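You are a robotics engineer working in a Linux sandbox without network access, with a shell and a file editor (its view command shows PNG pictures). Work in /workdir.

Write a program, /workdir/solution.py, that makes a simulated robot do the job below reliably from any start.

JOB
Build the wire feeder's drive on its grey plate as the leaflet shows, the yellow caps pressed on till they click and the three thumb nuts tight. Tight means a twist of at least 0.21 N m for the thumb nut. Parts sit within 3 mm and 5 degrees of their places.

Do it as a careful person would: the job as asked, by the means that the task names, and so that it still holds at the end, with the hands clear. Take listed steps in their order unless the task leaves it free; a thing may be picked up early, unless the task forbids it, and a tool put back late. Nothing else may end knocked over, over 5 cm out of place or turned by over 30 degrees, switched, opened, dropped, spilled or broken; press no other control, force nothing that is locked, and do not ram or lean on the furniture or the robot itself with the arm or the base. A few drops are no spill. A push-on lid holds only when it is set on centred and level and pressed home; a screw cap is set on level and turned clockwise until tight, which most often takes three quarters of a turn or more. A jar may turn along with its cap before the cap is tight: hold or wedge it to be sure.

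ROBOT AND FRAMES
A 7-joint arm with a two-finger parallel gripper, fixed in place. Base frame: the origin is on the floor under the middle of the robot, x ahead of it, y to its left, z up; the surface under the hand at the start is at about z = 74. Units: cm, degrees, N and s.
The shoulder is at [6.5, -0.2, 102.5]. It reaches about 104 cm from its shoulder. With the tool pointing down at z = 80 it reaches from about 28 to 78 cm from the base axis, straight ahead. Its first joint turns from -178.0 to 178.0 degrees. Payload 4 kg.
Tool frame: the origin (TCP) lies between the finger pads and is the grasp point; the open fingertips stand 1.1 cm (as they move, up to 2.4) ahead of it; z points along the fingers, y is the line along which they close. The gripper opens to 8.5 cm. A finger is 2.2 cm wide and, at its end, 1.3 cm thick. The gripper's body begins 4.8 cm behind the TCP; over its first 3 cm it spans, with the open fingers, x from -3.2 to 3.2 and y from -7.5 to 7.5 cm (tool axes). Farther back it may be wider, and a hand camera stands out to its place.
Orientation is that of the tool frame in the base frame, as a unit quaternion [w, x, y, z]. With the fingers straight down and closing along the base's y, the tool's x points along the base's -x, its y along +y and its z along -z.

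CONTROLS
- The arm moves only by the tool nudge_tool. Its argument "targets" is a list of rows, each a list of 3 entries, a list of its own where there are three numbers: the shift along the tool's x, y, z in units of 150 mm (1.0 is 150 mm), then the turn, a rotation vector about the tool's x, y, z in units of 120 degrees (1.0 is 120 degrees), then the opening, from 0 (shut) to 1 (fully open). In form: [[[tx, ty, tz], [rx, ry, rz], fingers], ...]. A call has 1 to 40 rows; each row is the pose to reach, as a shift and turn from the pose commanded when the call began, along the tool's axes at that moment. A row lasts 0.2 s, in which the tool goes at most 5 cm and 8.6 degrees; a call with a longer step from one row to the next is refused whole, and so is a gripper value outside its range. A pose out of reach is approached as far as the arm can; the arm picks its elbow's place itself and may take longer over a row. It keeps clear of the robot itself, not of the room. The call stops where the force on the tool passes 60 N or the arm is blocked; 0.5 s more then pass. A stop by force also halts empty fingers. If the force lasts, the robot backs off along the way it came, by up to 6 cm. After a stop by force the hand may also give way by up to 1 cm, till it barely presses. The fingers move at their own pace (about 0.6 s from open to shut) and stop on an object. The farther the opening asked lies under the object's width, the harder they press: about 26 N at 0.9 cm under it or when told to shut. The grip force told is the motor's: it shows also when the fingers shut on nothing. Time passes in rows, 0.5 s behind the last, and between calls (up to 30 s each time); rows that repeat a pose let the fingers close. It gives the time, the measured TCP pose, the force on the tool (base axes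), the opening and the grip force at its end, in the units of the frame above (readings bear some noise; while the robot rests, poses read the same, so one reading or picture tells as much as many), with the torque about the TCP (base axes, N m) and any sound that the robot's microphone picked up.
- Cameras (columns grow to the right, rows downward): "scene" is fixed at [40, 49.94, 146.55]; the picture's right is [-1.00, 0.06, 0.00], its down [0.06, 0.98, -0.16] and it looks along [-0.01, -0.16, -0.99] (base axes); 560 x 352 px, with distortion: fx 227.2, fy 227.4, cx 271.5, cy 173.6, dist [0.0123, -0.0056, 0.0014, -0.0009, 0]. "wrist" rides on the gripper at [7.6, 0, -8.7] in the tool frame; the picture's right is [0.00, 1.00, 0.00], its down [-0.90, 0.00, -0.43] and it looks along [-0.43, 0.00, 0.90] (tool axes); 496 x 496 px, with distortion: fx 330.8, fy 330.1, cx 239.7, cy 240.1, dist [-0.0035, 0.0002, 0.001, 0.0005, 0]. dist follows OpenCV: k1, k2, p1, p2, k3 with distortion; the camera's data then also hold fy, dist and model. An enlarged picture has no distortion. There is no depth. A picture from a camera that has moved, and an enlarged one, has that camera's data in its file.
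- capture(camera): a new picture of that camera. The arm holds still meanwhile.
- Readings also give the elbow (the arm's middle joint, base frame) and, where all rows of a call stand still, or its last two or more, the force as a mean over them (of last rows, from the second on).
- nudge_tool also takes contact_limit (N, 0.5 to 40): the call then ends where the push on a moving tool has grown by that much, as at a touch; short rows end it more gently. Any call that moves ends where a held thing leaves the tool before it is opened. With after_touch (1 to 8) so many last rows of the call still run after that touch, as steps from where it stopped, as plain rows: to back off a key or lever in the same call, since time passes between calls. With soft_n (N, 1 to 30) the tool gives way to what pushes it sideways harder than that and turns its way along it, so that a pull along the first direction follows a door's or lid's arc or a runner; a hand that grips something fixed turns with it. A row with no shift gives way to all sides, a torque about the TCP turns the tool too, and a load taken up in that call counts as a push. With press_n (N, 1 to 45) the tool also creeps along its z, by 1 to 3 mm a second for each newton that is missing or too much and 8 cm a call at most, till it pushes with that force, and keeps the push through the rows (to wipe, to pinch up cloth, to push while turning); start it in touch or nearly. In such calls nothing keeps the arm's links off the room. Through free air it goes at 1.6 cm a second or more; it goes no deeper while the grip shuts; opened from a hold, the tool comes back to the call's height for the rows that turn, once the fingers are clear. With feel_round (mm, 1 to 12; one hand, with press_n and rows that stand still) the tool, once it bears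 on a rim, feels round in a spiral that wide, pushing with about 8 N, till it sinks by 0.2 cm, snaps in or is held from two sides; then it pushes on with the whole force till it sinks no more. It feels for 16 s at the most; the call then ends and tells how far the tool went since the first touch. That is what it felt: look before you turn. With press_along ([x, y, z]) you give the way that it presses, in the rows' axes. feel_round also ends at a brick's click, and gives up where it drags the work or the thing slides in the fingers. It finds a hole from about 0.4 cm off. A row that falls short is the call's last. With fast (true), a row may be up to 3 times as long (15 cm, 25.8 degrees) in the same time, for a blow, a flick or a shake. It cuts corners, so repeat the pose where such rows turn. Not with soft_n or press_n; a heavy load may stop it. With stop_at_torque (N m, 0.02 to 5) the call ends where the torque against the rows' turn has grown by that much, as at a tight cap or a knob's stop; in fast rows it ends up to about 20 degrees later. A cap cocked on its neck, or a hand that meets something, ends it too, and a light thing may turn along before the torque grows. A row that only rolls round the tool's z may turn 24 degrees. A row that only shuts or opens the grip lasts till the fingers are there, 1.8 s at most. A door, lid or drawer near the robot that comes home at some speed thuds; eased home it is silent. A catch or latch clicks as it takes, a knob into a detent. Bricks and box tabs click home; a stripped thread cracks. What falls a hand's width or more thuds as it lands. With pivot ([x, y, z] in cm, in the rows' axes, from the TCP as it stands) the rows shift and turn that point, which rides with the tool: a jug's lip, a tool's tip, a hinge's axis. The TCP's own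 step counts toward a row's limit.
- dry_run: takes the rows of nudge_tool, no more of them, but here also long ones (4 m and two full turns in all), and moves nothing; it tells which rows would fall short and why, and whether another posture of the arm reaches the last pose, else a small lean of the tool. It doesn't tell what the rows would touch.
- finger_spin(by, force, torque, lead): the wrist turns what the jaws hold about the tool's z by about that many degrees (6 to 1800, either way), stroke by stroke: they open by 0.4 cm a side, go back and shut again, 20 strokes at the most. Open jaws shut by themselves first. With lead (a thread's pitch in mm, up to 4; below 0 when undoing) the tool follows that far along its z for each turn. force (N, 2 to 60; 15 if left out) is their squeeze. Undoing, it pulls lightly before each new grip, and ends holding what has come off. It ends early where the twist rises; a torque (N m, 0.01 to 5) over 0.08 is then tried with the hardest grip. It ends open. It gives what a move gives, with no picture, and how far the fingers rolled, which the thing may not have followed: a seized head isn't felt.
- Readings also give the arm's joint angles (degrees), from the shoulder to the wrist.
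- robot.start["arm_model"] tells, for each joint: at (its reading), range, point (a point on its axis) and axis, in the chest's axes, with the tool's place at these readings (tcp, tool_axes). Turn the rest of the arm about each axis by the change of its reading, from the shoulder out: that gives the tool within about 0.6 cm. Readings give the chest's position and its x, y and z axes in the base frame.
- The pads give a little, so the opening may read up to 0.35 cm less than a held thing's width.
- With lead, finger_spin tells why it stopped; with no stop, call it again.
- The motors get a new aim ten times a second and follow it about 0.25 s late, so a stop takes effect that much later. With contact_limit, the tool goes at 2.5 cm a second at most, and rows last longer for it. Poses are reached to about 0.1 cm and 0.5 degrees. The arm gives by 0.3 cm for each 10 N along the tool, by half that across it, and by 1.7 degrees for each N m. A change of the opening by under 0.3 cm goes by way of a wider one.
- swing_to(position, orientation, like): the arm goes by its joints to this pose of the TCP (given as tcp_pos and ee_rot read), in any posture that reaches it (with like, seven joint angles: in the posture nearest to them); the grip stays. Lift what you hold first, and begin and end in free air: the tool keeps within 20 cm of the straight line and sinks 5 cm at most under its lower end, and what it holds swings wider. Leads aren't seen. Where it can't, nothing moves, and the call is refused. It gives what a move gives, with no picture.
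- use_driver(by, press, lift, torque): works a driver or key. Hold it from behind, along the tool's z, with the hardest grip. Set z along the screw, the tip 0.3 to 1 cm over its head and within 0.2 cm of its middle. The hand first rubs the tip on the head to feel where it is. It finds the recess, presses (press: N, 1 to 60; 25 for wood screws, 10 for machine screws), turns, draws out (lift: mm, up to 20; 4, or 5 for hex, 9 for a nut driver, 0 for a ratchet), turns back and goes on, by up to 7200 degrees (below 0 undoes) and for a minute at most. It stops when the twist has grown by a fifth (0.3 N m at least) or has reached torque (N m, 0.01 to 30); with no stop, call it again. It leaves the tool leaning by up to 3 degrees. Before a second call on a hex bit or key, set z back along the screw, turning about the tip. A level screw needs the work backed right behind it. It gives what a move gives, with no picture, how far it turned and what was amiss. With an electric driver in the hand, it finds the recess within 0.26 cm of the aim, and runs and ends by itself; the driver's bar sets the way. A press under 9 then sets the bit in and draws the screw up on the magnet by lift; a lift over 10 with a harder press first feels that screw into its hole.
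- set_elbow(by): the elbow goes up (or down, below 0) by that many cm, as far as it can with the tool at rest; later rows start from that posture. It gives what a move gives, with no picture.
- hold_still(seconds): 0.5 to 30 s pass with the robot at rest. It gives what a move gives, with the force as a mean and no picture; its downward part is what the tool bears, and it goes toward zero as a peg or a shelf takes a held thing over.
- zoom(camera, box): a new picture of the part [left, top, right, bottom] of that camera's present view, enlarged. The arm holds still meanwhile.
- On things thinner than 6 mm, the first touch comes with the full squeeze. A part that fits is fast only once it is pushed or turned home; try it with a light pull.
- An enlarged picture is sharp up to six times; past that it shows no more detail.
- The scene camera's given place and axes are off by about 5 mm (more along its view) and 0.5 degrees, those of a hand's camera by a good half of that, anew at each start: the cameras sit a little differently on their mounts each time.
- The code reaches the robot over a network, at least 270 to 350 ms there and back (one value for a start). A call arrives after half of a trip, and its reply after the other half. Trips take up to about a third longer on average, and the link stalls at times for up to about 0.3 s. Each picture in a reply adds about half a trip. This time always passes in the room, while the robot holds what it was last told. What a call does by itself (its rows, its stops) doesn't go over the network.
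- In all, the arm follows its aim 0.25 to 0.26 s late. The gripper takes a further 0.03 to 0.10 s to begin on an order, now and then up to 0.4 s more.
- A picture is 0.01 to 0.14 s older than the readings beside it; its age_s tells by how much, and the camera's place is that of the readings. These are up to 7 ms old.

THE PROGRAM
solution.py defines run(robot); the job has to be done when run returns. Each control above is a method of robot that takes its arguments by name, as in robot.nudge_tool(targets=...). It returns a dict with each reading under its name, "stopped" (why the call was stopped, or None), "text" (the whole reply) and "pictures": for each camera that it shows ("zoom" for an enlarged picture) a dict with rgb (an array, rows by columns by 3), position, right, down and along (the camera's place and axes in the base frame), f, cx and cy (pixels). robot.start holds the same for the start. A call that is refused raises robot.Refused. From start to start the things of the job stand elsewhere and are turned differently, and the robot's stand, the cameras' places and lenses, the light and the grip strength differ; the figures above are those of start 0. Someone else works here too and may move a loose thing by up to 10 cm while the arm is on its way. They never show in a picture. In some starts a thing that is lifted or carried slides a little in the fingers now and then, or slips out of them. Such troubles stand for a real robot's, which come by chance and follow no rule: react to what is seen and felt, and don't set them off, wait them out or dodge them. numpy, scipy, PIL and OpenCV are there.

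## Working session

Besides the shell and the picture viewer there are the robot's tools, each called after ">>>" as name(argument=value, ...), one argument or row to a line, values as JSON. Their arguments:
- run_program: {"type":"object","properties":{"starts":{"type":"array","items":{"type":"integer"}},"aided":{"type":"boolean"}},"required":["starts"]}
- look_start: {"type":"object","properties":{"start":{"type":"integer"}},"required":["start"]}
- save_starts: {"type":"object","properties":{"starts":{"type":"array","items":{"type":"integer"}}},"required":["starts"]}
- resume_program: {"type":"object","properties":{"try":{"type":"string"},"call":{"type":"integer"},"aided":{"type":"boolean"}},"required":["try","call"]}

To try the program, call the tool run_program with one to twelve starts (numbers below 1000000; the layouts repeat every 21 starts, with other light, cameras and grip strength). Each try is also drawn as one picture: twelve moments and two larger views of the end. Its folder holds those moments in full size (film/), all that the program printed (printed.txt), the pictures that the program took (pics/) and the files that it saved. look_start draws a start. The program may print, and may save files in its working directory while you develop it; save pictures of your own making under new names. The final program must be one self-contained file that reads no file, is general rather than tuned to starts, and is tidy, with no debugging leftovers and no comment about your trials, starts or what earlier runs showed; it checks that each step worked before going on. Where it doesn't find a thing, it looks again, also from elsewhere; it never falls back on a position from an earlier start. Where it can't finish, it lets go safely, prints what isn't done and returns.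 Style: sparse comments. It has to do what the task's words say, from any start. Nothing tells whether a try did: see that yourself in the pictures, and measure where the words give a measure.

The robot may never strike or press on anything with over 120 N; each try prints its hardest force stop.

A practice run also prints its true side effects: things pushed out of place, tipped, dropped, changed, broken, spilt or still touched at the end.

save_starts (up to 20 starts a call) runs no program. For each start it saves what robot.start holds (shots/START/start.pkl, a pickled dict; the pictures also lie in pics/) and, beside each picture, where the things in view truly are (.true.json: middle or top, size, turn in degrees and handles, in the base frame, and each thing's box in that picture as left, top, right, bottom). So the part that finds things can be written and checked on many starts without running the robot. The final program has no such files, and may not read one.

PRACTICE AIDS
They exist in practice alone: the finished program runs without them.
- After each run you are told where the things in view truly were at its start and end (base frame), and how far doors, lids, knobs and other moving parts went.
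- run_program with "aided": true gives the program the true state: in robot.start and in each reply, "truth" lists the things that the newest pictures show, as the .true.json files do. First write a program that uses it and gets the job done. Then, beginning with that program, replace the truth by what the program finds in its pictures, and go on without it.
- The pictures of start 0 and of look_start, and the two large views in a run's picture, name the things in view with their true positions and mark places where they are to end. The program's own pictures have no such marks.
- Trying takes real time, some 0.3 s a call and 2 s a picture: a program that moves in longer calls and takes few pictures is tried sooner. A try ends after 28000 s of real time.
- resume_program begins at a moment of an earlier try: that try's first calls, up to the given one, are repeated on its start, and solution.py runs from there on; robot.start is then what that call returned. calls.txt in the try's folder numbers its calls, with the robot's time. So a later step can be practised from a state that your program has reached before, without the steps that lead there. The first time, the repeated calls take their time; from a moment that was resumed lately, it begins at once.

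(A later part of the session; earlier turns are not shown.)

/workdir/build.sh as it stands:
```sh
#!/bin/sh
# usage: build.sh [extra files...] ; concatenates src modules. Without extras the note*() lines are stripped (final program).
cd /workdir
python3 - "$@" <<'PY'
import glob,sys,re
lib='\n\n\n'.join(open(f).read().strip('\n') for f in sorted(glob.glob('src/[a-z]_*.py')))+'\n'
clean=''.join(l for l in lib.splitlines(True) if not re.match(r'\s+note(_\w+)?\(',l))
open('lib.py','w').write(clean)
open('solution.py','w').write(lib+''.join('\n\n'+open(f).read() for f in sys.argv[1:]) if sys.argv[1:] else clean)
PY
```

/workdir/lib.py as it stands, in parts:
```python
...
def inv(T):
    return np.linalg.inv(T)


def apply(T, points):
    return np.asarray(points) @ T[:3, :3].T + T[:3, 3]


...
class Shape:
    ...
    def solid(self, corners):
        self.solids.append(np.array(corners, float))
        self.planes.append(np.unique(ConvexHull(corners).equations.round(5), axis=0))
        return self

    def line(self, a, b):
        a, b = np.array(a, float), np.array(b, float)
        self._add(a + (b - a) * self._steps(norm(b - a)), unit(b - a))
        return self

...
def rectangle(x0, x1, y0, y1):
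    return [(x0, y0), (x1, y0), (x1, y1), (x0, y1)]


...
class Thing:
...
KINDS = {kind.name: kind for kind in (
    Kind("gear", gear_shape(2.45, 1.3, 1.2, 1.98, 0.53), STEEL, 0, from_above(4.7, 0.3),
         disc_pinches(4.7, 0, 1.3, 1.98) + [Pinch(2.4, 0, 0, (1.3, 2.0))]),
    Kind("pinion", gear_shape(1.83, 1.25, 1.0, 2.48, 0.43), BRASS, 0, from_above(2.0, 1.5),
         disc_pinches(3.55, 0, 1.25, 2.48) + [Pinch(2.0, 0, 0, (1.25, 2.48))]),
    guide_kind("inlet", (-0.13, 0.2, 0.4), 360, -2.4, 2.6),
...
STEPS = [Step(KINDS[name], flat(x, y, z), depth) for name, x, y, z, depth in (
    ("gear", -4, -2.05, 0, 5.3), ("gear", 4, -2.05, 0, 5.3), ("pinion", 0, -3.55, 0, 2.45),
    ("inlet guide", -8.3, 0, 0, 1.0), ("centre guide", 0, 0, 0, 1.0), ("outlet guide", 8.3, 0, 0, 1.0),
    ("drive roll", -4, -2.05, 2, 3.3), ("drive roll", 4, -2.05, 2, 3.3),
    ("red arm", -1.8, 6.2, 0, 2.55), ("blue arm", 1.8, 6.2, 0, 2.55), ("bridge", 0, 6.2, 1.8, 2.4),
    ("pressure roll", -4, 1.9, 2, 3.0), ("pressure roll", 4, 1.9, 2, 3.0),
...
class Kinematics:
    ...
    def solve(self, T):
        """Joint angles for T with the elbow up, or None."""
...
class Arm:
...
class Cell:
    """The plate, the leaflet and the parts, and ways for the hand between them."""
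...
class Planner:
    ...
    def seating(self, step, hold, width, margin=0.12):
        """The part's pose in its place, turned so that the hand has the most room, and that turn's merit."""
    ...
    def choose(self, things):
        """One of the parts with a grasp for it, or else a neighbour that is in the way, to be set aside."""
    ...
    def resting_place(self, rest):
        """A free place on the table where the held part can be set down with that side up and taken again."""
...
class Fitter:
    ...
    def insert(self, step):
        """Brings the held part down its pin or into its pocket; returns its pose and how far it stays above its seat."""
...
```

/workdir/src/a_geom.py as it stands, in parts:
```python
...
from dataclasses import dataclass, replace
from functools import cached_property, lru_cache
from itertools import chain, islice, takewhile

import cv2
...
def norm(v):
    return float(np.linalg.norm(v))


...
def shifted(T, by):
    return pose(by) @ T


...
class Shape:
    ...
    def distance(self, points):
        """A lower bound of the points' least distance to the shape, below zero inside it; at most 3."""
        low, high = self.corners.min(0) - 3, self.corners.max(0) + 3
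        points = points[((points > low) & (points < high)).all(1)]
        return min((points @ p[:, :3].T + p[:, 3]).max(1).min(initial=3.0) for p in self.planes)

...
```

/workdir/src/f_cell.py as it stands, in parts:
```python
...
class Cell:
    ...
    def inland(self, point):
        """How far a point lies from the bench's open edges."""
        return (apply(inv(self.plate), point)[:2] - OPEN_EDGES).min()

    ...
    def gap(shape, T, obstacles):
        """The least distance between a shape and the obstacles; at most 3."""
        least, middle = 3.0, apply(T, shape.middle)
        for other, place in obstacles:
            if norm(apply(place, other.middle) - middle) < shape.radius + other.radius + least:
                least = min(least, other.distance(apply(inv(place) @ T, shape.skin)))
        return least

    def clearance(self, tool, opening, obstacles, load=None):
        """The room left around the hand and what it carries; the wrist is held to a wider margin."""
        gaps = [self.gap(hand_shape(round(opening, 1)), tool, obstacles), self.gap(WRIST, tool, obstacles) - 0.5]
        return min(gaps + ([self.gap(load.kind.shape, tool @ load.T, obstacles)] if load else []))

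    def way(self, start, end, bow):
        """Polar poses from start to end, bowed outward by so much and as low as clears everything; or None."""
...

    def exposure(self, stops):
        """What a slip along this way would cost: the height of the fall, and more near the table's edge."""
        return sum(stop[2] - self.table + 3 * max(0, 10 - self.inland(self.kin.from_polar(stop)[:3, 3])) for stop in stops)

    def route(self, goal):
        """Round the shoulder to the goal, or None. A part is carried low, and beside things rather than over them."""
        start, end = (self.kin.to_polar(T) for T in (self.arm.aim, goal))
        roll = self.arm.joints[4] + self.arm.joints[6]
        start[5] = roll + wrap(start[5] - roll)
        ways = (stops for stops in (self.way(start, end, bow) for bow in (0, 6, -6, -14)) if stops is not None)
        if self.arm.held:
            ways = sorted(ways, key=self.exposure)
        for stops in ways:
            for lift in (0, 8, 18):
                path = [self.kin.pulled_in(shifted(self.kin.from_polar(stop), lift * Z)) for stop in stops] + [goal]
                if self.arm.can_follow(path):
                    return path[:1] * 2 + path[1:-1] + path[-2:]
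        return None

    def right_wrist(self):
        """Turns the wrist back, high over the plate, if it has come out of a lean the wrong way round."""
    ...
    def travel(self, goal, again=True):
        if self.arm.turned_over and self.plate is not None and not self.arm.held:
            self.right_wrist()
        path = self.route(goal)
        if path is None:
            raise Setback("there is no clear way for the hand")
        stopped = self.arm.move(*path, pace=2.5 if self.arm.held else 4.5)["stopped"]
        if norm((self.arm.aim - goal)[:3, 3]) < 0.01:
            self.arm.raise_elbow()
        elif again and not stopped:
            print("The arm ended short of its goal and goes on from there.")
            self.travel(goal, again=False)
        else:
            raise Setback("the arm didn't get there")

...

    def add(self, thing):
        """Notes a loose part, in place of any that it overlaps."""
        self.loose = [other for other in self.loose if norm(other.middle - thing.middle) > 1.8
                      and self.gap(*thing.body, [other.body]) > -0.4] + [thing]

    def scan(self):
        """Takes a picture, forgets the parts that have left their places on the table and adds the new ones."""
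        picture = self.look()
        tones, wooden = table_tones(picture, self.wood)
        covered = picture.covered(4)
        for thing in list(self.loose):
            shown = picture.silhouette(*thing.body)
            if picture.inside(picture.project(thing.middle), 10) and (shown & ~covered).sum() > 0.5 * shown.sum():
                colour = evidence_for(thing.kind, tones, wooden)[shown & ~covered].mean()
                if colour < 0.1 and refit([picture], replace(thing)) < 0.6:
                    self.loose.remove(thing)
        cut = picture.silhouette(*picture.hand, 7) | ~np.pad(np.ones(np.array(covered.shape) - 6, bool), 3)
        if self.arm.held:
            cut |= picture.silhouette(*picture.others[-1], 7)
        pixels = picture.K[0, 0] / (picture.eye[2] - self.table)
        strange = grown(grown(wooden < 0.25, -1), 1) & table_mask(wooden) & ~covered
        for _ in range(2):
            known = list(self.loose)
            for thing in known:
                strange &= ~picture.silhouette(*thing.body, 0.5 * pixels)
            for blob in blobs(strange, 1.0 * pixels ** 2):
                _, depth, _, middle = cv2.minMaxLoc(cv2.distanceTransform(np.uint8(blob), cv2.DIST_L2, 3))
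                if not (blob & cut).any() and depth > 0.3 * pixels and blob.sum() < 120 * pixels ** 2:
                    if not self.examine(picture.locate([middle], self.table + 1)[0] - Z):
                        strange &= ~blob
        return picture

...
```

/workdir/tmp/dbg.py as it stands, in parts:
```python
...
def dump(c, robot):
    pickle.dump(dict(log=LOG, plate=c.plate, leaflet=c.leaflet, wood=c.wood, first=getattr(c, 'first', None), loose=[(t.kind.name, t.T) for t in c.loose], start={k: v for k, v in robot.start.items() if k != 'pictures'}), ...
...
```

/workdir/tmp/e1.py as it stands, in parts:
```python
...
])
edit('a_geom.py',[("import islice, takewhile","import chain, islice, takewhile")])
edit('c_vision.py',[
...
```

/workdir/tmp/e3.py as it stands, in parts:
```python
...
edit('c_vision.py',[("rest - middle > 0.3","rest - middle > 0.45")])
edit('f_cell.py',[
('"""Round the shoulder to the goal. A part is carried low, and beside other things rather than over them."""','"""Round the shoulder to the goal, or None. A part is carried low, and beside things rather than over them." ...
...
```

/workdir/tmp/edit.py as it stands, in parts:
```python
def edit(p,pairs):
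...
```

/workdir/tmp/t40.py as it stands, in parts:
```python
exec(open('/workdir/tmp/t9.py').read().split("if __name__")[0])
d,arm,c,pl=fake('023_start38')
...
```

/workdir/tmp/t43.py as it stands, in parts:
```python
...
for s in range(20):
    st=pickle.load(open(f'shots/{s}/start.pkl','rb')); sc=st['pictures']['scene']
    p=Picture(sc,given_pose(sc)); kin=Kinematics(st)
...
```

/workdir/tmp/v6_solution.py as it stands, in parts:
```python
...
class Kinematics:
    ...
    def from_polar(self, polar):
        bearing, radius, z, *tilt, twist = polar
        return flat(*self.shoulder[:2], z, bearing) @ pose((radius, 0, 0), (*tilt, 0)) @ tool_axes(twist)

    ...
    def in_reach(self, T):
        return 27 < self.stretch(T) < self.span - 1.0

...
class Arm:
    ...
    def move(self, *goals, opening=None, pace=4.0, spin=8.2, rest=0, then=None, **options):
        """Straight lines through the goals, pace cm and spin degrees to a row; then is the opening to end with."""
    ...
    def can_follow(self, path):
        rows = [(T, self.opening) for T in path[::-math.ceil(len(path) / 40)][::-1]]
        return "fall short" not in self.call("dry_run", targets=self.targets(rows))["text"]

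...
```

```bash
cd /workdir; cat tmp/flip.py; cat tmp/edit.py; cat tmp/lint.py; cat src/h_job.py | sed -n 1,150p
```

```text
def _flip(robot):
    f, scene = Fitter(robot), robot.start["pictures"]["scene"]
    cell, arm = f.cell, f.arm
    cell.set_up(Picture(scene, given_pose(scene)))
    cell.search(lambda: all(map(f.complete, KINDS.values())))
    note_survey(cell)
    def nearest(kind, thing):
        return min(f.find(kind), key=lambda t: norm(t.middle - thing.middle))
    for name in ("cap", "nut"):
        kind = KINDS[name]
        kind.best_up = (0, 0, -1); turning_grasps.cache_clear()
        thing = f.find(kind)[0]
        note("=== FLIP", name)
        phase = 0
        for _ in range(16):
            try:
                if arm.held: f.put_aside()
                thing = nearest(kind, thing)
                if phase == 0 and thing.tilt > 150:
                    phase = 1; kind.best_up = (0, 0, 1); turning_grasps.cache_clear()
                    cell.fallen.add(kind)
                    cell.loose.remove(thing); thing = Thing(kind, flat(*cell.below(thing.middle))); cell.add(thing)
                    note("=== NOW UPSIDE DOWN", thing.middle)
                if phase == 0:
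                    grasp = f.plan.moving_grasp(thing)
                    if grasp is None: note("no grasp"); break
                else:
                    thing, grasp = f.plan.choose([thing])
                if not f.approach(thing, grasp): continue
                LOG[-1].update(tag=(name, phase, 'look'))
                f.pick(thing, grasp)
                if grasp.rest is None:
                    note("=== TAKEN AS UPRIGHT"); f.set_down(Z); break
                f.set_down(grasp.rest); thing = cell.loose[-1]
            except Dropped as e:
                note("DROPPED", e); f.near = cell.below(arm.tool[:3, 3]); cell.fallen.add(kind); arm.move(shifted(arm.aim, 6 * Z))
            except Setback as e:
                note("SETBACK", e)
        kind.best_up = (0, 0, 1); turning_grasps.cache_clear()
_run = _flip
def edit(p,pairs):
    p='/workdir/src/'+p; s=open(p).read()
    for a,b in pairs:
        if isinstance(a,tuple):
            i=s.index(a[0]); j=s.index(a[1],i) if a[1] else len(s)
            s=s[:i]+b+s[j:]
        else:
            assert a in s,(p,a); s=s.replace(a,b)
    open(p,'w').write(s)
import ast,collections,re
src=open('/workdir/solution.py').read(); t=ast.parse(src)
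words=collections.Counter(re.findall(r'[A-Za-z_]\w*',src))
for n in ast.walk(t):
    if isinstance(n,(ast.FunctionDef,ast.ClassDef)) and words[n.name]<2 and n.name!='run': print('unused def',n.name)
    if isinstance(n,(ast.Import,ast.ImportFrom)):
        for a in n.names:
            if words[a.asname or a.name]<2: print('unused import',a.name)
    if isinstance(n,ast.FunctionDef):
        st={x.id for x in ast.walk(n) if isinstance(x,ast.Name) and isinstance(x.ctx,ast.Store)}|{a.arg for a in n.args.args}
        ld={x.id for x in ast.walk(n) if isinstance(x,ast.Name) and isinstance(x.ctx,ast.Load)}
        if st-ld-{'_','self'}: print('unused in',n.name,st-ld-{'_','self'})
    if isinstance(n,ast.Attribute) and isinstance(n.ctx,ast.Store) and words[n.attr]<2: print('attr',n.attr)
for n in t.body:
    if isinstance(n,ast.Assign):
        for x in ast.walk(n):
            if isinstance(x,ast.Name) and isinstance(x.ctx,ast.Store) and words[x.id]<2: print('unused const',x.id)
print(len(src.splitlines()),'lines; longest',max(map(len,src.splitlines())))
# ---------------------------------------------------------------- the job

PITCH = 0.1
TIGHT = 0.21
FASTENERS = ("cap", "nut")
ATTEMPTS = 14


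class Stuck(Exception):
    """Trying again wouldn't help."""


def sits_at(thing, place):
    wanted = Thing(thing.kind, place)
    return norm(thing.middle - wanted.middle) < 0.3 and alike(thing, wanted, 4.5)


class Fitter:
    def __init__(self, robot):
        self.arm = Arm(robot)
        self.cell = Cell(self.arm)
        self.plan = Planner(self.cell)
        self.near = None        # where the part in hand or sought was last
        self.slant = np.eye(4)  # what a free fit of the held part gets wrong
        self.usual_match = 1.0

    def complete(self, kind):
        """Whether all parts of this kind are accounted for."""
        known = self.cell.loose + self.cell.fitted
        return sum(thing.kind is kind for thing in known) >= sum(step.kind is kind for step in STEPS)

    def find(self, kind):
        """The loose parts of this kind, the nearest to the plate first."""
        cell = self.cell
        for distance in (44, 34, 52):
            if kind in cell.fallen and not self.complete(kind):
                thing = cell.scan_plate(kind)
                note("ON PLATE", thing and (inv(cell.plate) @ thing.T)[:3, 3], thing and thing.tilt)
                if thing:
                    cell.add(thing)
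            if not cell.search(lambda: self.complete(kind), self.near, distance):
                cell.fallen.add(kind)
            things = [thing for thing in cell.loose if thing.kind is kind]
            if things:
                return sorted(things, key=lambda thing: norm(thing.middle - cell.plate[:3, 3]))
        raise Stuck(f"no {kind.name} was found")

    def approach(self, thing, grasp):
        """Brings the hand over the part and corrects its pose; returns whether the grasp still suits."""
        cell, arm, tool = self.cell, self.arm, thing.T @ grasp.hold
        note("grasp", thing.kind.name, thing.T[:3, 3], round(thing.tilt), grasp.rest, grasp.width, round(grasp.opening, 1), cell.kin.to_polar(tool))
        arm.opening, self.near = grasp.opening, cell.below(thing.middle)
        self.plan.failed.append(tool)
        cell.travel(backed(tool, STAND_OFF))
        self.plan.failed.pop()
        picture = cell.scan()
        match = refit([picture], thing)
        note("close look", (thing.T @ grasp.hold - tool)[:3, 3], turn_of(inv(tool) @ thing.T @ grasp.hold), round(match, 2))
        if match < 0.5:
            cell.loose = [other for other in cell.loose if other is not thing]
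            self.plan.failed.append(tool)
            cell.scan()
            return False
        if grasp.rest is None and thing.kind.name in FASTENERS and shows_bore(picture, thing):
            note("UPSIDE DOWN")
            cell.add(thing.overturned)
            return False
        cell.add(thing)
        tool = thing.T @ grasp.hold
        return self.plan.leeway(tool, grasp.opening, cell.obstacles(thing), -tool[:3, 2]) > 0.12

    def pick(self, thing, grasp):
        cell, arm, tool = self.cell, self.arm, thing.T @ grasp.hold
        cell.loose.remove(thing)
        arm.move(backed(tool, 6.5))
        arm.move(tool, contact_limit=5, pace=0.3)
        if norm((arm.tool - tool)[:3, 3]) < 0.4:
            arm.grip(grasp.width - 1.3)
            note("width", arm.width, grasp.width)
        if abs(arm.width - grasp.width) > 0.4:
            self.plan.failed.append(tool)
            arm.grip(grasp.opening)
            arm.move(backed(tool, 4))
            raise Dropped(f"the fingers missed the {thing.kind.name}")
        self.plan.failed.clear()
        slide = (inv(tool) @ arm.tool)[:3, 3] * (1, 0, 1)
        arm.held = Thing(thing.kind, inv(grasp.hold @ pose(slide)))
        self.slant, self.usual_match = np.eye(4), 1.0
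        if grasp.rest is None:
            self.gauge_held()
        arm.move(shifted(arm.aim, 2.5 * Z), pace=1)

    def view_held(self):
        """A picture of the held part, the pose at which it is thought to be, and a function that fits it."""
        arm, kind, shape = self.arm, self.arm.held.kind, self.arm.held.kind.shape
        picture = arm.look(apply(arm.tool @ arm.held.T, shape.middle + 1.4 * (shape.corners - shape.middle)))
        picture.others, spin = self.cell.fixtures(), 1 if kind.period else 0.01
        note_picture(picture, kind=kind.name, guess=picture.tool @ arm.held.T)

        def fit_from(guess, reach, free=True):
            doubt = (0.3, 0.05, 0.3, 0.5, 4, spin) if free else (0.1, 0.05, 0.01, 0.1, 0.3, spin)
            return fit([picture], shape, guess, doubt, reach, picture.tool[:3, :3])

        return picture.tool, picture.tool @ arm.held.T, fit_from

    def gauge_held(self):
        """Finds how the part sits in the fingers while it still stands on the table."""
        tool, guess, fit_from = self.view_held()
        firm, match = fit_from(guess, 0.25, free=False)
        note("first", (firm - guess)[:3, 3] @ tool[:3, :3], round(match, 2))
        if match > 0.5:
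            self.arm.held.T = inv(tool) @ firm
            self.slant, self.usual_match = inv(fit_from(firm, 0.1)[0]) @ firm, match
            note("slant", self.slant[:3, 3], turn_of(self.slant))

    def follow_held(self):
        """Finds how the part sits in the fingers now; returns its pose, or None if it can't be made out."""
        tool, guess, fit_from = self.view_held()
        T, match = fit_from(guess, 0.25, free=False)
        if norm((T - guess)[:3, 3]) > 0.07 or match < self.usual_match - 0.25:
            starts = [guess @ inv(self.slant), T] + [shifted(guess, z * tool[:3, 2]) for z in (0.3, 0.6, 0.9)]
            free, other = max((fit_from(start, 0.4) for start in starts), key=lambda pair: pair[1])
            note("SLID", (T - guess)[:3, 3] @ tool[:3, :3], round(match, 2), round(self.usual_match, 2), "free", (free @ self.slant - guess)[:3, 3] @ tool[:3, :3], turn_of(free @ self.slant @ inv(guess)) @ tool[:3, :3], round(other, 2))
            if other > match + 0.05:
                T, match = free @ self.slant, other
        if match < 0.35:
            return None
        self.arm.held.T = inv(tool) @ T
        return T

    def set_down(self, rest):
        """Puts the held part on a free place of the table, with that side up."""
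        cell, arm, kind = self.cell, self.arm, self.arm.held.kind
        for _ in range(3):
            place = self.plan.resting_place(rest)
            note("set down", (inv(cell.plate) @ place)[:3, 3], rest)
            cell.travel(shifted(place @ inv(arm.held.T), 4 * Z))
            cell.scan()
            if cell.gap(kind.shape, place, cell.obstacles()) > 1:
                break
        before = arm.held.T
        if self.follow_held() is None or between(before[:3, 2], arm.held.T[:3, 2]) > 12:
            cell.fallen.add(kind)
        tool = place @ inv(arm.held.T)
        tips = apply(tool, hand_shape(round(arm.width, 1)).corners)[:, 2].min()
        tool = shifted(tool, max(0.0, cell.table + 0.45 - tips) * Z)
        if not arm.move(shifted(tool, 0.6 * Z), contact_limit=3)["stopped"]:
            arm.move(shifted(tool, -0.4 * Z), contact_limit=3, pace=0.2)
        cell.add(Thing(kind, place))
        self.plan.used.append(cell.below(cell.loose[-1].middle))
```

```bash
cd /workdir; ls runs/*/log.pkl | tr '\n' ' '; nproc; cat > tmp/w2.py <<'E'
import sys,pickle,json,glob
sys.path.insert(0,'/workdir')
from lib import *
np.set_printoptions(precision=1,suppress=True,linewidth=160)
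seen={}
for f in sorted(glob.glob('runs/*/log.pkl'))[::-1]:
    s=int(f.split('start')[1].split('/')[0])%21
    if s in seen: continue
    d=pickle.load(open(f,'rb'))
    if not d.get('first') or len(d['first'])<19: continue
    seen[s]=dict(plate=d['plate'],leaflet=d['leaflet'],first=d['first'],start=d['start'],f=f)
pickle.dump(seen,open('tmp/layouts.pkl','wb'))
for s,d in sorted(seen.items()):
    out=[]
    for n,T in d['first']:
        p=apply(inv(d['plate']),Thing(KINDS[n],T).middle)
        if p[1]<-4: out.append(f'{n}({p[0]:.0f},{p[1]:.0f})')
    print(s,d['f'],len(d['first']),' '.join(out))
E
python3 tmp/w2.py
```

```text
runs/005_start2/log.pkl runs/006_start2/log.pkl runs/007_start2/log.pkl runs/008_start2/log.pkl runs/009_start12/log.pkl runs/009_start15/log.pkl runs/009_start2/log.pkl runs/009_start3/log.pkl runs/009_start6/log.pkl runs/009_start8/log.pkl runs/010_start1/log.pkl runs/010_start16/log.pkl runs/010_start4/log.pkl runs/010_start7/log.pkl runs/012_start2/log.pkl runs/013_start2/log.pkl runs/017_start16/log.pkl runs/017_start4/log.pkl runs/018_start0/log.pkl runs/020_start1/log.pkl runs/020_start3/log.pkl runs/020_start6/log.pkl runs/020_start8/log.pkl runs/023_start38/log.pkl runs/024_start3/log.pkl runs/024_start6/log.pkl runs/025_start13/log.pkl runs/025_start6/log.pkl runs/026_start10/log.pkl runs/026_start28/log.pkl runs/026_start6/log.pkl runs/027_start42/log.pkl runs/027_start44/log.pkl runs/027_start45/log.pkl runs/027_start47/log.pkl runs/027_start50/log.pkl runs/027_start52/log.pkl runs/027_start54/log.pkl runs/027_start55/log.pkl runs/027_start56/log.pkl runs/027_start57/log.pkl runs/027_start59/log.pkl runs/027_start61/log.pkl runs/028_start12/log.pkl runs/028_start3/log.pkl runs/028_start8/log.pkl runs/030_start3/log.pkl runs/030_start8/log.pkl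 runs/036_start147013/log.pkl runs/036_start168014/log.pkl 2
0 runs/027_start42/log.pkl 20 drive roll(-31,-10) gear(-7,-12) pressure roll(3,-9) bridge(43,-8)
1 runs/020_start1/log.pkl 20 nut(-20,-11) centre guide(-48,-10) drive roll(-4,-12) pressure roll(31,-14) pressure roll(3,-10) cap(13,-12) red arm(25,-4)
2 runs/027_start44/log.pkl 20 inlet guide(-28,-9) red arm(18,-9) gear(-3,-12) pressure roll(9,-13) blue arm(29,-5)
3 runs/028_start3/log.pkl 20 gear(-37,-6) pinion(-2,-8) drive roll(-15,-7) pressure roll(11,-14) nut(-12,-14) cap(2,-13)
4 runs/017_start4/log.pkl 20 nut(-26,-8) blue arm(2,-11) inlet guide(-8,-8) red arm(28,-7) lever(47,-8)
5 runs/027_start47/log.pkl 20 gear(-37,-4) drive roll(-26,-6) outlet guide(-19,-5) gear(-44,-12) red arm(0,-13) cap(17,-7) pressure roll(44,-5) pressure roll(31,-6)
6 runs/026_start6/log.pkl 20 gear(-24,-9) outlet guide(-47,-11) pinion(1,-11) cap(6,-13)
7 runs/026_start28/log.pkl 20 gear(-35,-9) drive roll(-22,-12) centre guide(-48,-6) red arm(23,-5) pressure roll(-1,-10) inlet guide(10,-13)
8 runs/028_start8/log.pkl 20 gear(-23,-9) drive roll(-45,-7) pinion(-37,-11) outlet guide(-12,-11) inlet guide(1,-12)
10 runs/027_start52/log.pkl 20 gear(-35,-9) outlet guide(-12,-9) nut(-20,-10) lever(2,-8) lever(23,-10)
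12 runs/028_start12/log.pkl 20 outlet guide(-35,-8) pinion(-45,-5) pressure roll(20,-13) nut(-1,-13)
13 runs/036_start147013/log.pkl 20 pinion(-31,-10) inlet guide(-19,-9) nut(-45,-10) red arm(20,-9) pressure roll(-3,-9)
14 runs/036_start168014/log.pkl 20 drive roll(-22,-4) centre guide(-30,-5) drive roll(-40,-8) red arm(-2,-11) cap(24,-10) pressure roll(35,-7)
15 runs/027_start57/log.pkl 20 drive roll(-18,-8) drive roll(-43,-9) centre guide(-7,-12) bridge(3,-9) cap(26,-12)
17 runs/027_start59/log.pkl 20 drive roll(-43,-7) centre guide(-18,-10) red arm(20,-4) pinion(-4,-12) pressure roll(9,-9) blue arm(41,-6)
19 runs/027_start61/log.pkl 20 pinion(-23,-13) pressure roll(12,-14) blue arm(45,-9)
```

```bash
cd /workdir; cp -r src tmp/src_v6; cat > tmp/e4.py <<'E'
import sys; sys.path.insert(0,'/workdir/tmp')
from edit import edit
edit('a_geom.py',[("from functools import cached_property, lru_cache\n","from functools import cached_property, lru_cache\nfrom heapq import heappop, heappush\n")])
edit('f_cell.py',[
(("    def exposure(self, stops):","    def route(self, goal):"),'''    def load_at(self, tool):
        return Thing(self.arm.held.kind, tool @ self.arm.held.T)

    def hazard(self, tool):
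        """What a slip would cost there: the more, the deeper the fall and the nearer the bench's edge."""
        load = self.load_at(tool)
        return (max(0.0, load.bottom - self.table) + 0.5) * (1 + max(0.0, EDGE_ZONE - self.inland(load.middle)) / 2.5)

    def way_inland(self, goal):
        """Short steps of the least hazard that take the held part from the bench's edge; none if there is no such way."""
        arm, obstacles = self.arm, self.obstacles()
        queue, seen = [(0.0, 0.0, [(0, 0, 0)])], set()

        def at(node):
            return shifted(arm.aim, 1.5 * self.plate[:3, :3] @ node)

        while queue and len(seen) < 4000:
            _, cost, nodes = heappop(queue)
            if nodes[-1] in seen:
                continue
            seen.add(nodes[-1])
            T = at(nodes[-1])
            room = self.clearance(T, arm.width, obstacles, self.arm.held)
            if len(nodes) > 1 and not (room > 0.2 and self.kin.in_reach(T)):
                continue
            if self.inland(self.load_at(T).middle) > EDGE_ZONE:
                return [at(node) for node in nodes[1:]]
            cost += self.hazard(T) + 6 * max(0.0, 1.5 - room)
            for step in (X, Y, Z, -X, -Y, -Z):
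                node = tuple(nodes[-1] + step)
                if node[2] >= 0:
                    heappush(queue, (cost + 2 * norm((at(node) - goal)[:2, 3]), cost, nodes + [node]))
        return []

    def draw_in(self, goal):
        """Keeps a part that was picked up near the bench's edge just over the table until it is well away from it."""
        path = self.way_inland(goal) if self.load_at(self.arm.aim).bottom < self.table + 2 else []
        if path and self.arm.can_follow(path):
            self.arm.move(*path, contact_limit=5)

'''),
("            ways = sorted(ways, key=self.exposure)\n","            ways = sorted(ways, key=lambda stops: sum(self.hazard(self.kin.from_polar(stop)) for stop in stops))\n"),
("""        if self.arm.turned_over and self.plate is not None and not self.arm.held:
            self.right_wrist()
""","""        if self.arm.held:
            self.draw_in(goal)
        elif self.arm.turned_over and self.plate is not None:
            self.right_wrist()
"""),
(("    def add(self, thing):","    def scan(self):"),'''    def overlap(self, one, other):
        if norm(one.middle - other.middle) < 1.4 and one.kind is other.kind:
            return True
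        return any(self.gap(*a.body, [b.body]) < -0.4 or b.kind.shape.distance(apply(inv(b.T) @ a.T, a.kind.shape.cores)) < 0
                   for a, b in ((one, other), (other, one)))

    def add(self, thing):
        """Notes a loose part, in place of any that it overlaps."""
        self.loose = [other for other in self.loose if not self.overlap(thing, other)] + [thing]

'''),
("self.clearance(T, arm.width, obstacles, self.arm.held)","self.clearance(T, arm.width, obstacles, arm.held)"),
])
edit('h_job.py',[("ATTEMPTS = 14","ATTEMPTS = 24"),("        arm.move(shifted(arm.aim, 2.5 * Z), pace=1)\n","        arm.move(shifted(arm.aim, 0.8 * Z))\n")])
E
python3 tmp/e4.py; grep -n "centre_of_mass" -B1 -A4 src/*.py | head -40; head -12 src/f_cell.py; grep -n "OPEN_EDGES" src/*.py
```

```text
src/a_geom.py-220-    @cached_property
src/a_geom.py:221:    def centre_of_mass(self):
src/a_geom.py-222-        volumes = [ConvexHull(solid).volume for solid in self.solids]
src/a_geom.py-223-        return np.average([solid.mean(0) for solid in self.solids], axis=0, weights=volumes)
src/a_geom.py-224-
src/a_geom.py-225-    @cached_property
--
src/a_geom.py-227-        """The directions that can point up when it lies on a table, the most upright first."""
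src/a_geom.py:228:        corners, found = self.corners - self.centre_of_mass, [Z]
src/a_geom.py-229-        ups = -ConvexHull(corners).equations[:, :3]
src/a_geom.py-230-        heights = -(corners @ ups.T).min(0)
src/a_geom.py-231-        for k in np.argsort(heights):
src/a_geom.py-232-            tipped = np.vstack([unit(ups[k] + 0.15 * self._spokes(ups[k], 12)), ups[ups @ ups[k] > 0.87]])
--
src/g_plan.py-10-    R = np.c_[np.cross(axis, approach), axis, approach]
src/g_plan.py:11:    patch, skin, centre = pinch.patch @ R, shape.skin @ R, shape.centre_of_mass @ R
src/g_plan.py-12-    low, high, y = patch.min(0), patch.max(0), patch[0, 1]
src/g_plan.py-13-    x, z = (m.ravel() for m in np.meshgrid(np.arange(low[0] - 0.6, high[0] + 0.7, 0.2), np.arange(low[2] + 0.4, high[2] + 1.3, 0.1)))
src/g_plan.py-14-
src/g_plan.py-15-    def under_pads(points, margin):
# ---------------------------------------------------------------- what is where

class Cell:
    """The plate, the leaflet and the parts, and ways for the hand between them."""

    def __init__(self, arm):
        self.arm, self.kin = arm, arm.kin
        self.plate = self.leaflet = self.wood = None
        self.loose, self.fitted = [], []
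        self.fallen = set()     # kinds of which one may have been tipped over
        self.reference = None   # the plate from above, as the last step left it

src/b_models.py:226:OPEN_EDGES, WALLS = (-63.0, -16.5), (62.5, 56.0)    # the bench's bounds in x and y of the plate's frame
src/f_cell.py:25:        return (apply(inv(self.plate), point)[:2] - OPEN_EDGES).min()
```

```bash
cd /workdir; cat > tmp/e5.py <<'E'
import sys; sys.path.insert(0,'/workdir/tmp')
from edit import edit
edit('a_geom.py',[("""    def centre_of_mass(self):
        volumes = [ConvexHull(solid).volume for solid in self.solids]
        return np.average([solid.mean(0) for solid in self.solids], axis=0, weights=volumes)
""","""    def cores(self):
        return np.array([solid.mean(0) for solid in self.solids])

    @cached_property
    def centre_of_mass(self):
        return np.average(self.cores, axis=0, weights=[ConvexHull(solid).volume for solid in self.solids])
""")])
edit('f_cell.py',[("is where\n\nclass Cell:","is where\n\nEDGE_ZONE = 13.0\n\n\nclass Cell:")])
E
python3 tmp/e5.py; ./build.sh; python3 tmp/lint.py; cat > tmp/w3.py <<'E'
import sys,pickle,json,time
sys.path.insert(0,'/workdir')
from lib import *
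np.set_printoptions(precision=1,suppress=True,linewidth=160)
L=pickle.load(open('tmp/layouts.pkl','rb'))
img=[]
for s in map(int,sys.argv[1:]):
    d=L[s]; start=pickle.load(open(f'shots/{s}/start.pkl','rb'))
    class R:
        class Refused(Exception): pass
        def __init__(s): s.start=start
        def dry_run(s,**k): return {'text':''}
    arm=Arm(R()); cell=Cell(arm); plan=Planner(cell)
    cell.plate,cell.leaflet=d['plate'],d['leaflet']; cell.loose=[Thing(KINDS[n],T) for n,T in d['first']]
    im=np.full((400,940,3),255,np.uint8); px=lambda p:(int(470+8*p[0]),int(250-8*p[1]))
    cv2.rectangle(im,px((-11.5,-6.5)),px((11.5,11)),(150,150,150),1); cv2.line(im,px((-60,-16.5)),px((60,-16.5)),(0,0,0),2)
    for t in cell.loose:
        for so in t.kind.shape.solids: cv2.fillConvexPoly(im,cv2.convexHull(np.array([px(p) for p in apply(inv(cell.plate)@t.T,so)])),(210,210,210))
    cv2.putText(im,str(s),(10,30),0,1,(0,0,0))
    for step in STEPS:
        things=sorted([t for t in cell.loose if t.kind is step.kind],key=lambda t:norm(t.middle-cell.plate[:3,3]))
        if not things: cell.fitted.append(Thing(step.kind,cell.plate@step.place)); continue
        arm.held=None
        if cell.inland(things[0].middle)>EDGE_ZONE:
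            cell.loose.remove(things[0]); cell.fitted.append(Thing(step.kind,cell.plate@step.place)); continue
        thing,g=plan.choose(things); tool=thing.T@g.hold
        cell.loose.remove(thing); arm.held=Thing(thing.kind,inv(g.hold)); arm.aim=arm.tool=shifted(tool,0.8*Z); arm.joints=cell.kin.solve(arm.aim); arm.width=g.width; arm.opening=g.width-1.3
        if g.rest is None: goal=shifted(plan.seating(step,g.hold,g.width,0.03)[0]@g.hold,(step.depth+2.5)*Z)
        else: goal=shifted(plan.resting_place(g.rest)@g.hold,4*Z)
        t0=time.time(); p=cell.way_inland(goal); dt=time.time()-t0
        p=[arm.aim]+p; arm.aim=p[-1]; arm.joints=cell.kin.solve(arm.aim) if cell.kin.solve(arm.aim) is not None else arm.joints; r=cell.route(goal) or []
        P=[apply(inv(cell.plate),cell.load_at(T).middle) for T in p+r]; H=[cell.load_at(T).bottom-cell.table for T in p+r]
        print(s,thing.kind.name,P[0][:2],'n',len(p)-1,'%.1fs'%dt,'maxh %.1f'%max(H[:len(p)]),'end',P[len(p)-1][:2],'route',len(r),'solvable',all(cell.kin.solve(T) is not None for T in p[::3]),flush=True)
        for a,b,h in zip(P,P[1:],H[1:]): cv2.line(im,px(a),px(b),(0,160,0) if h<1.2 else (255,0,0) if h<4 else (0,160,255) if h<7 else (0,0,255),2)
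        cell.fitted.append(Thing(step.kind,cell.plate@step.place))
    cv2.imwrite(f'tmp/paths_{s}.png',im)
E
(python3 tmp/w3.py 0 1 2 3 > tmp/o1.txt 2>&1 &) ; python3 tmp/w3.py 4 5 7 10 > tmp/o2.txt 2>&1; sleep 20; cat tmp/o1.txt tmp/o2.txt; python3 -c "
import cv2,numpy as np
a=[cv2.imread(f'tmp/paths_{s}.png') for s in (0,1,2,3,4,5,7,10)]
cv2.imwrite('tmp/m0.png',np.vstack([np.hstack(a[i:i+2]) for i in range(0,8,2)]))"
```

```text
1927 lines; longest 133
0 gear [ -7.1 -11.6] n 16 4.8s maxh 3.8 end [-19.1  -2.6] route 17 solvable True
0 drive roll [-31.4  -9.7] n 14 0.5s maxh 0.8 end [-17.9  -2.2] route 17 solvable True
0 bridge [43.  -7.7] n 19 0.2s maxh 0.8 end [19.  -3.2] route 22 solvable True
0 pressure roll [ 3.5 -8.5] n 23 4.1s maxh 0.8 end [-19.   -2.5] route 26 solvable False
1 centre guide [-47.8 -10. ] n 9 0.3s maxh 0.8 end [-41.8  -2.5] route 18 solvable True
1 drive roll [ -3.6 -11.7] n 19 11.3s maxh 3.8 end [-17.1  -2.7] route 17 solvable True
1 red arm [25.3 -4.4] n 2 0.1s maxh 0.8 end [23.8 -2.9] route 16 solvable True
1 pressure roll [  3.1 -10. ] n 22 11.3s maxh 2.3 end [-17.9  -2.5] route 27 solvable True
1 pressure roll [ 30.5 -13.7] n 14 0.2s maxh 0.8 end [20.  -3.2] route 11 solvable True
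1 cap [ 12.8 -11.6] n 10 2.3s maxh 0.8 end [18.8 -2.6] route 14 solvable True
1 nut [-20.3 -10.5] n 6 0.4s maxh 0.8 end [-18.8  -3. ] route 13 solvable True
2 gear [ -2.6 -11.8] n 22 6.4s maxh 2.3 end [-19.1  -2.8] route 21 solvable True
2 inlet guide [-28.4  -9.4] n 11 0.2s maxh 0.8 end [-17.9  -3.4] route 16 solvable True
2 red arm [18.4 -8.8] n 5 0.8s maxh 0.8 end [19.9 -2.8] route 23 solvable True
2 blue arm [29.4 -5.4] n 8 0.2s maxh 0.8 end [20.4 -2.4] route 13 solvable True
2 pressure roll [  9.1 -13.1] n 14 3.7s maxh 0.8 end [19.6 -2.6] route 13 solvable True
3 gear [-36.6  -6.4] n 6 0.1s maxh 0.8 end [-30.6  -3.4] route 17 solvable True
3 pinion [-2.5 -8.1] n 17 7.5s maxh 3.8 end [-16.   -2.1] route 7 solvable True
3 drive roll [-15.4  -7. ] n 3 0.3s maxh 0.8 end [-15.4  -2.5] route 9 solvable True
3 pressure roll [ 11.  -13.7] n 12 2.1s maxh 0.8 end [18.5 -3.2] route 13 solvable True
3 cap [  2.5 -12.7] n 18 6.8s maxh 0.8 end [19.  -2.2] route 13 solvable True
3 nut [-11.8 -14. ] n 12 2.9s maxh 0.8 end [-19.3  -3.5] route 11 solvable True
4 inlet guide [-8.  -8.5] n 14 0.5s maxh 0.8 end [-20.   -2.5] route 18 solvable True
4 drive roll [-36.1  -3.7] n 6 0.2s maxh 0.8 end [-28.6  -2.2] route 20 solvable True
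4 red arm [28.2 -6.9] n 4 0.2s maxh 0.8 end [26.7 -2.4] route 28 solvable True
4 blue arm [  1.7 -10.5] n 23 3.4s maxh 0.8 end [-19.3  -3. ] route 7 solvable True
4 pressure roll [19.4 -3.6] n 1 0.1s maxh 0.8 end [19.4 -2.1] route 14 solvable True
4 pressure roll [37.5 -3.7] n 14 0.1s maxh 0.8 end [18.  -2.2] route 10 solvable True
4 lever [47.1 -7.8] n 22 0.2s maxh 0.8 end [18.6 -3.3] route 30 solvable False
4 nut [-25.9  -8.1] n 8 0.4s maxh 0.8 end [-19.9  -2.1] route 14 solvable True
5 gear [-37.4  -4.3] n 4 0.1s maxh 0.8 end [-32.9  -2.8] route 18 solvable True
5 gear [-43.6 -12.2] n 13 0.1s maxh 0.8 end [-33.1  -3.2] route 21 solvable True
5 outlet guide [-18.7  -5. ] n 2 0.1s maxh 0.8 end [-17.2  -3.5] route 25 solvable True
5 drive roll [-26.2  -5.9] n 7 0.1s maxh 0.8 end [-18.7  -2.9] route 20 solvable True
5 red arm [  0.3 -12.8] n 24 2.7s maxh 0.8 end [-22.2  -2.3] route 9 solvable True
5 pressure roll [30.7 -5.9] n 2 0.0s maxh 0.8 end [30.7 -2.9] route 16 solvable True
5 pressure roll [44.4 -5.4] n 11 0.1s maxh 0.8 end [30.9 -2.4] route 13 solvable True
5 cap [17.  -7.1] n 6 1.5s maxh 2.3 end [20.  -2.6] route 13 solvable True
7 gear [-34.6  -9.3] n 15 0.2s maxh 0.8 end [-18.1  -3.3] route 13 solvable True
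7 inlet guide [ 10.5 -13.1] n 11 3.8s maxh 0.8 end [16.5 -2.6] route 21 solvable True
7 centre guide [-48.2  -5.6] n 20 0.1s maxh 0.8 end [-21.2  -2.6] route 7 solvable True
7 drive roll [-21.6 -11.7] n 8 0.3s maxh 0.8 end [-18.6  -2.7] route 15 solvable True
7 red arm [23.2 -5.2] n 4 0.1s maxh 0.8 end [20.2 -2.2] route 14 solvable True
7 pressure roll [ -1.3 -10.2] n 19 6.4s maxh 0.8 end [-19.3  -2.7] route 27 solvable True
10 gear [-34.9  -9.3] n 12 0.1s maxh 0.8 end [-22.9  -3.3] route 21 solvable True
10 outlet guide [-12.4  -9.3] n 6 1.2s maxh 0.8 end [-15.4  -3.3] route 30 solvable True
10 lever [ 1.8 -8.4] n 25 10.7s maxh 2.3 end [-19.2  -2.4] route 9 solvable True
10 lever [ 22.8 -10. ] n 7 0.1s maxh 0.8 end [19.8 -2.5] route 16 solvable True
10 nut [-20.5  -9.6] n 6 0.3s maxh 0.8 end [-19.   -2.1] route 10 solvable True
10 nut [-50.6   3. ] n 1 0.0s maxh 0.8 end [-49.1   3. ] route 10 solvable True
```

View /workdir/tmp/m0.png

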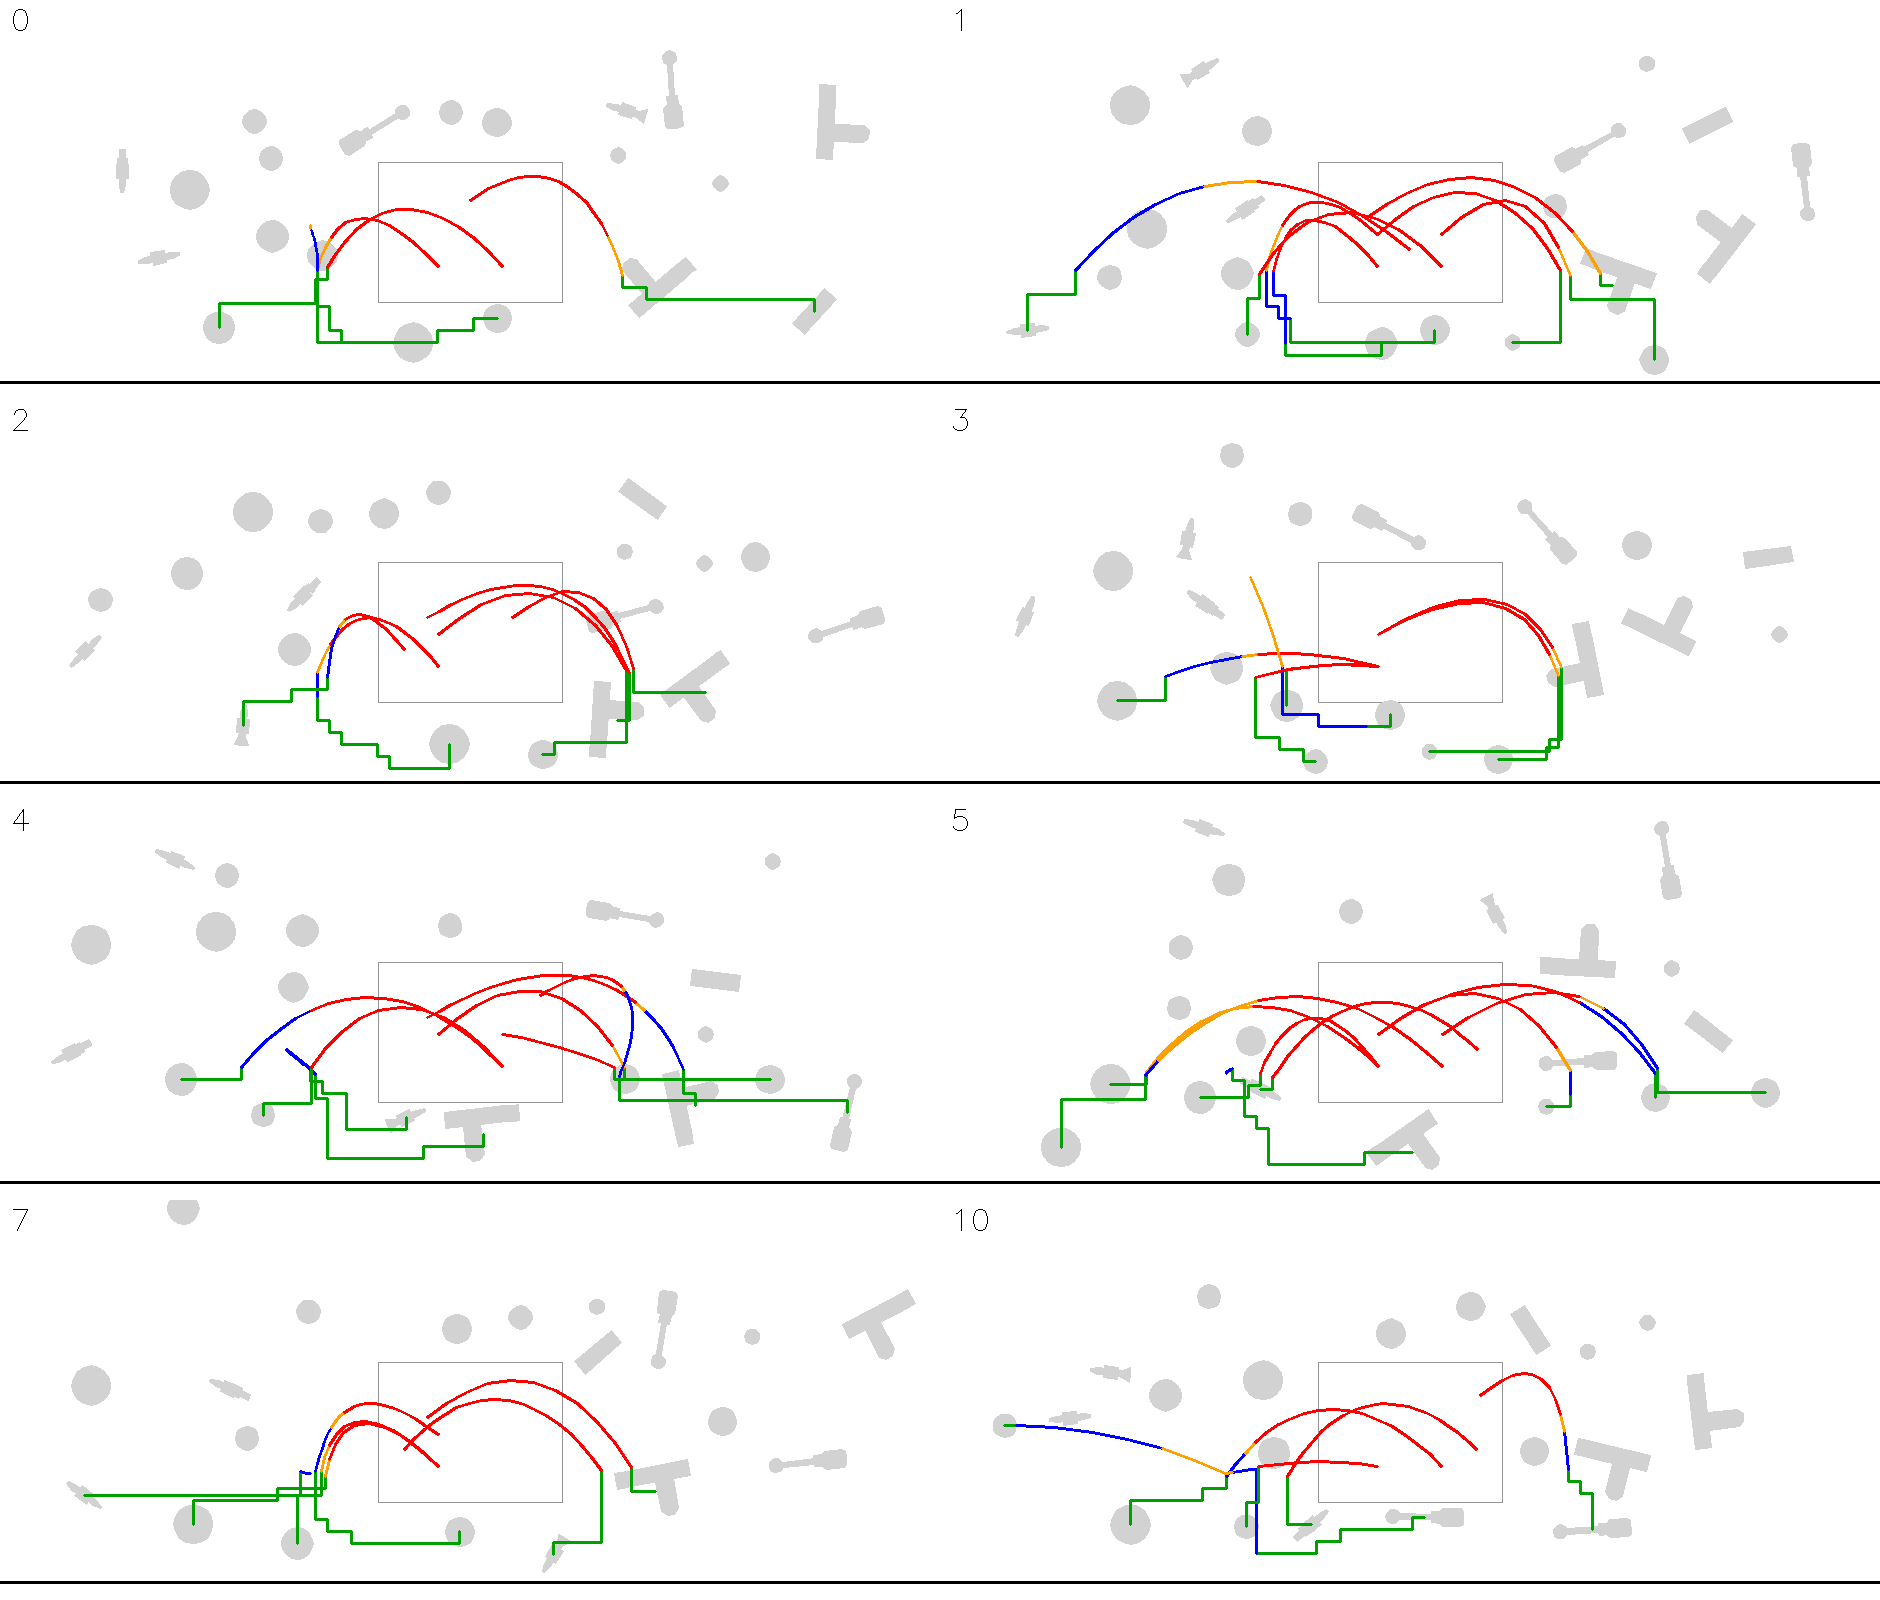

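```bash
cd /workdir; cat > tmp/e5.py <<'E'
import sys; sys.path.insert(0,'/workdir/tmp')
from edit import edit
edit('f_cell.py',[("        return (max(0.0, load.bottom - self.table) + 0.5) * (1 + max(0.0, EDGE_ZONE - self.inland(load.middle)) / 2.5)\n",
"        return (max(0.0, load.bottom - self.table) + 0.5) * (EDGE_ZONE / np.clip(self.inland(load.middle), 1, EDGE_ZONE)) ** 2\n"),
("cost + 2 * norm((at(node) - goal)[:2, 3])","cost + 0.8 * norm((at(node) - goal)[:2, 3])")])
E
python3 tmp/e5.py; ./build.sh; (python3 tmp/w3.py 0 1 2 3 > tmp/o1.txt 2>&1 &) ; python3 tmp/w3.py 4 5 7 10 > tmp/o2.txt 2>&1; sleep 30; cat tmp/o1.txt tmp/o2.txt | awk '$0 ~ /False/ || $0 !~ /maxh 0.8/'; python3 -c "
import cv2,numpy as np
a=[cv2.imread(f'tmp/paths_{s}.png') for s in (0,1,2,3,4,5,7,10)]
cv2.imwrite('tmp/m0.png',np.vstack([np.hstack(a[i:i+2]) for i in range(0,8,2)]))"
```

```text
0 pressure roll [ 3.5 -8.5] n 21 5.1s maxh 0.8 end [-19.   -2.5] route 26 solvable False
1 drive roll [ -3.6 -11.7] n 17 6.2s maxh 3.8 end [-17.1  -2.7] route 17 solvable True
1 pressure roll [  3.1 -10. ] n 20 7.7s maxh 2.3 end [-17.9  -2.5] route 27 solvable True
2 gear [ -2.6 -11.8] n 20 5.1s maxh 2.3 end [-19.1  -2.8] route 21 solvable True
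3 pinion [-2.5 -8.1] n 17 5.5s maxh 3.8 end [-16.   -2.1] route 7 solvable True
5 red arm [  0.3 -12.8] n 23 3.6s maxh 2.3 end [-20.7  -2.3] route 9 solvable True
5 cap [17.  -7.1] n 6 1.0s maxh 2.3 end [20.  -2.6] route 13 solvable True
10 lever [ 1.8 -8.4] n 21 10.3s maxh 3.8 end [-17.7  -2.4] route 9 solvable True
```

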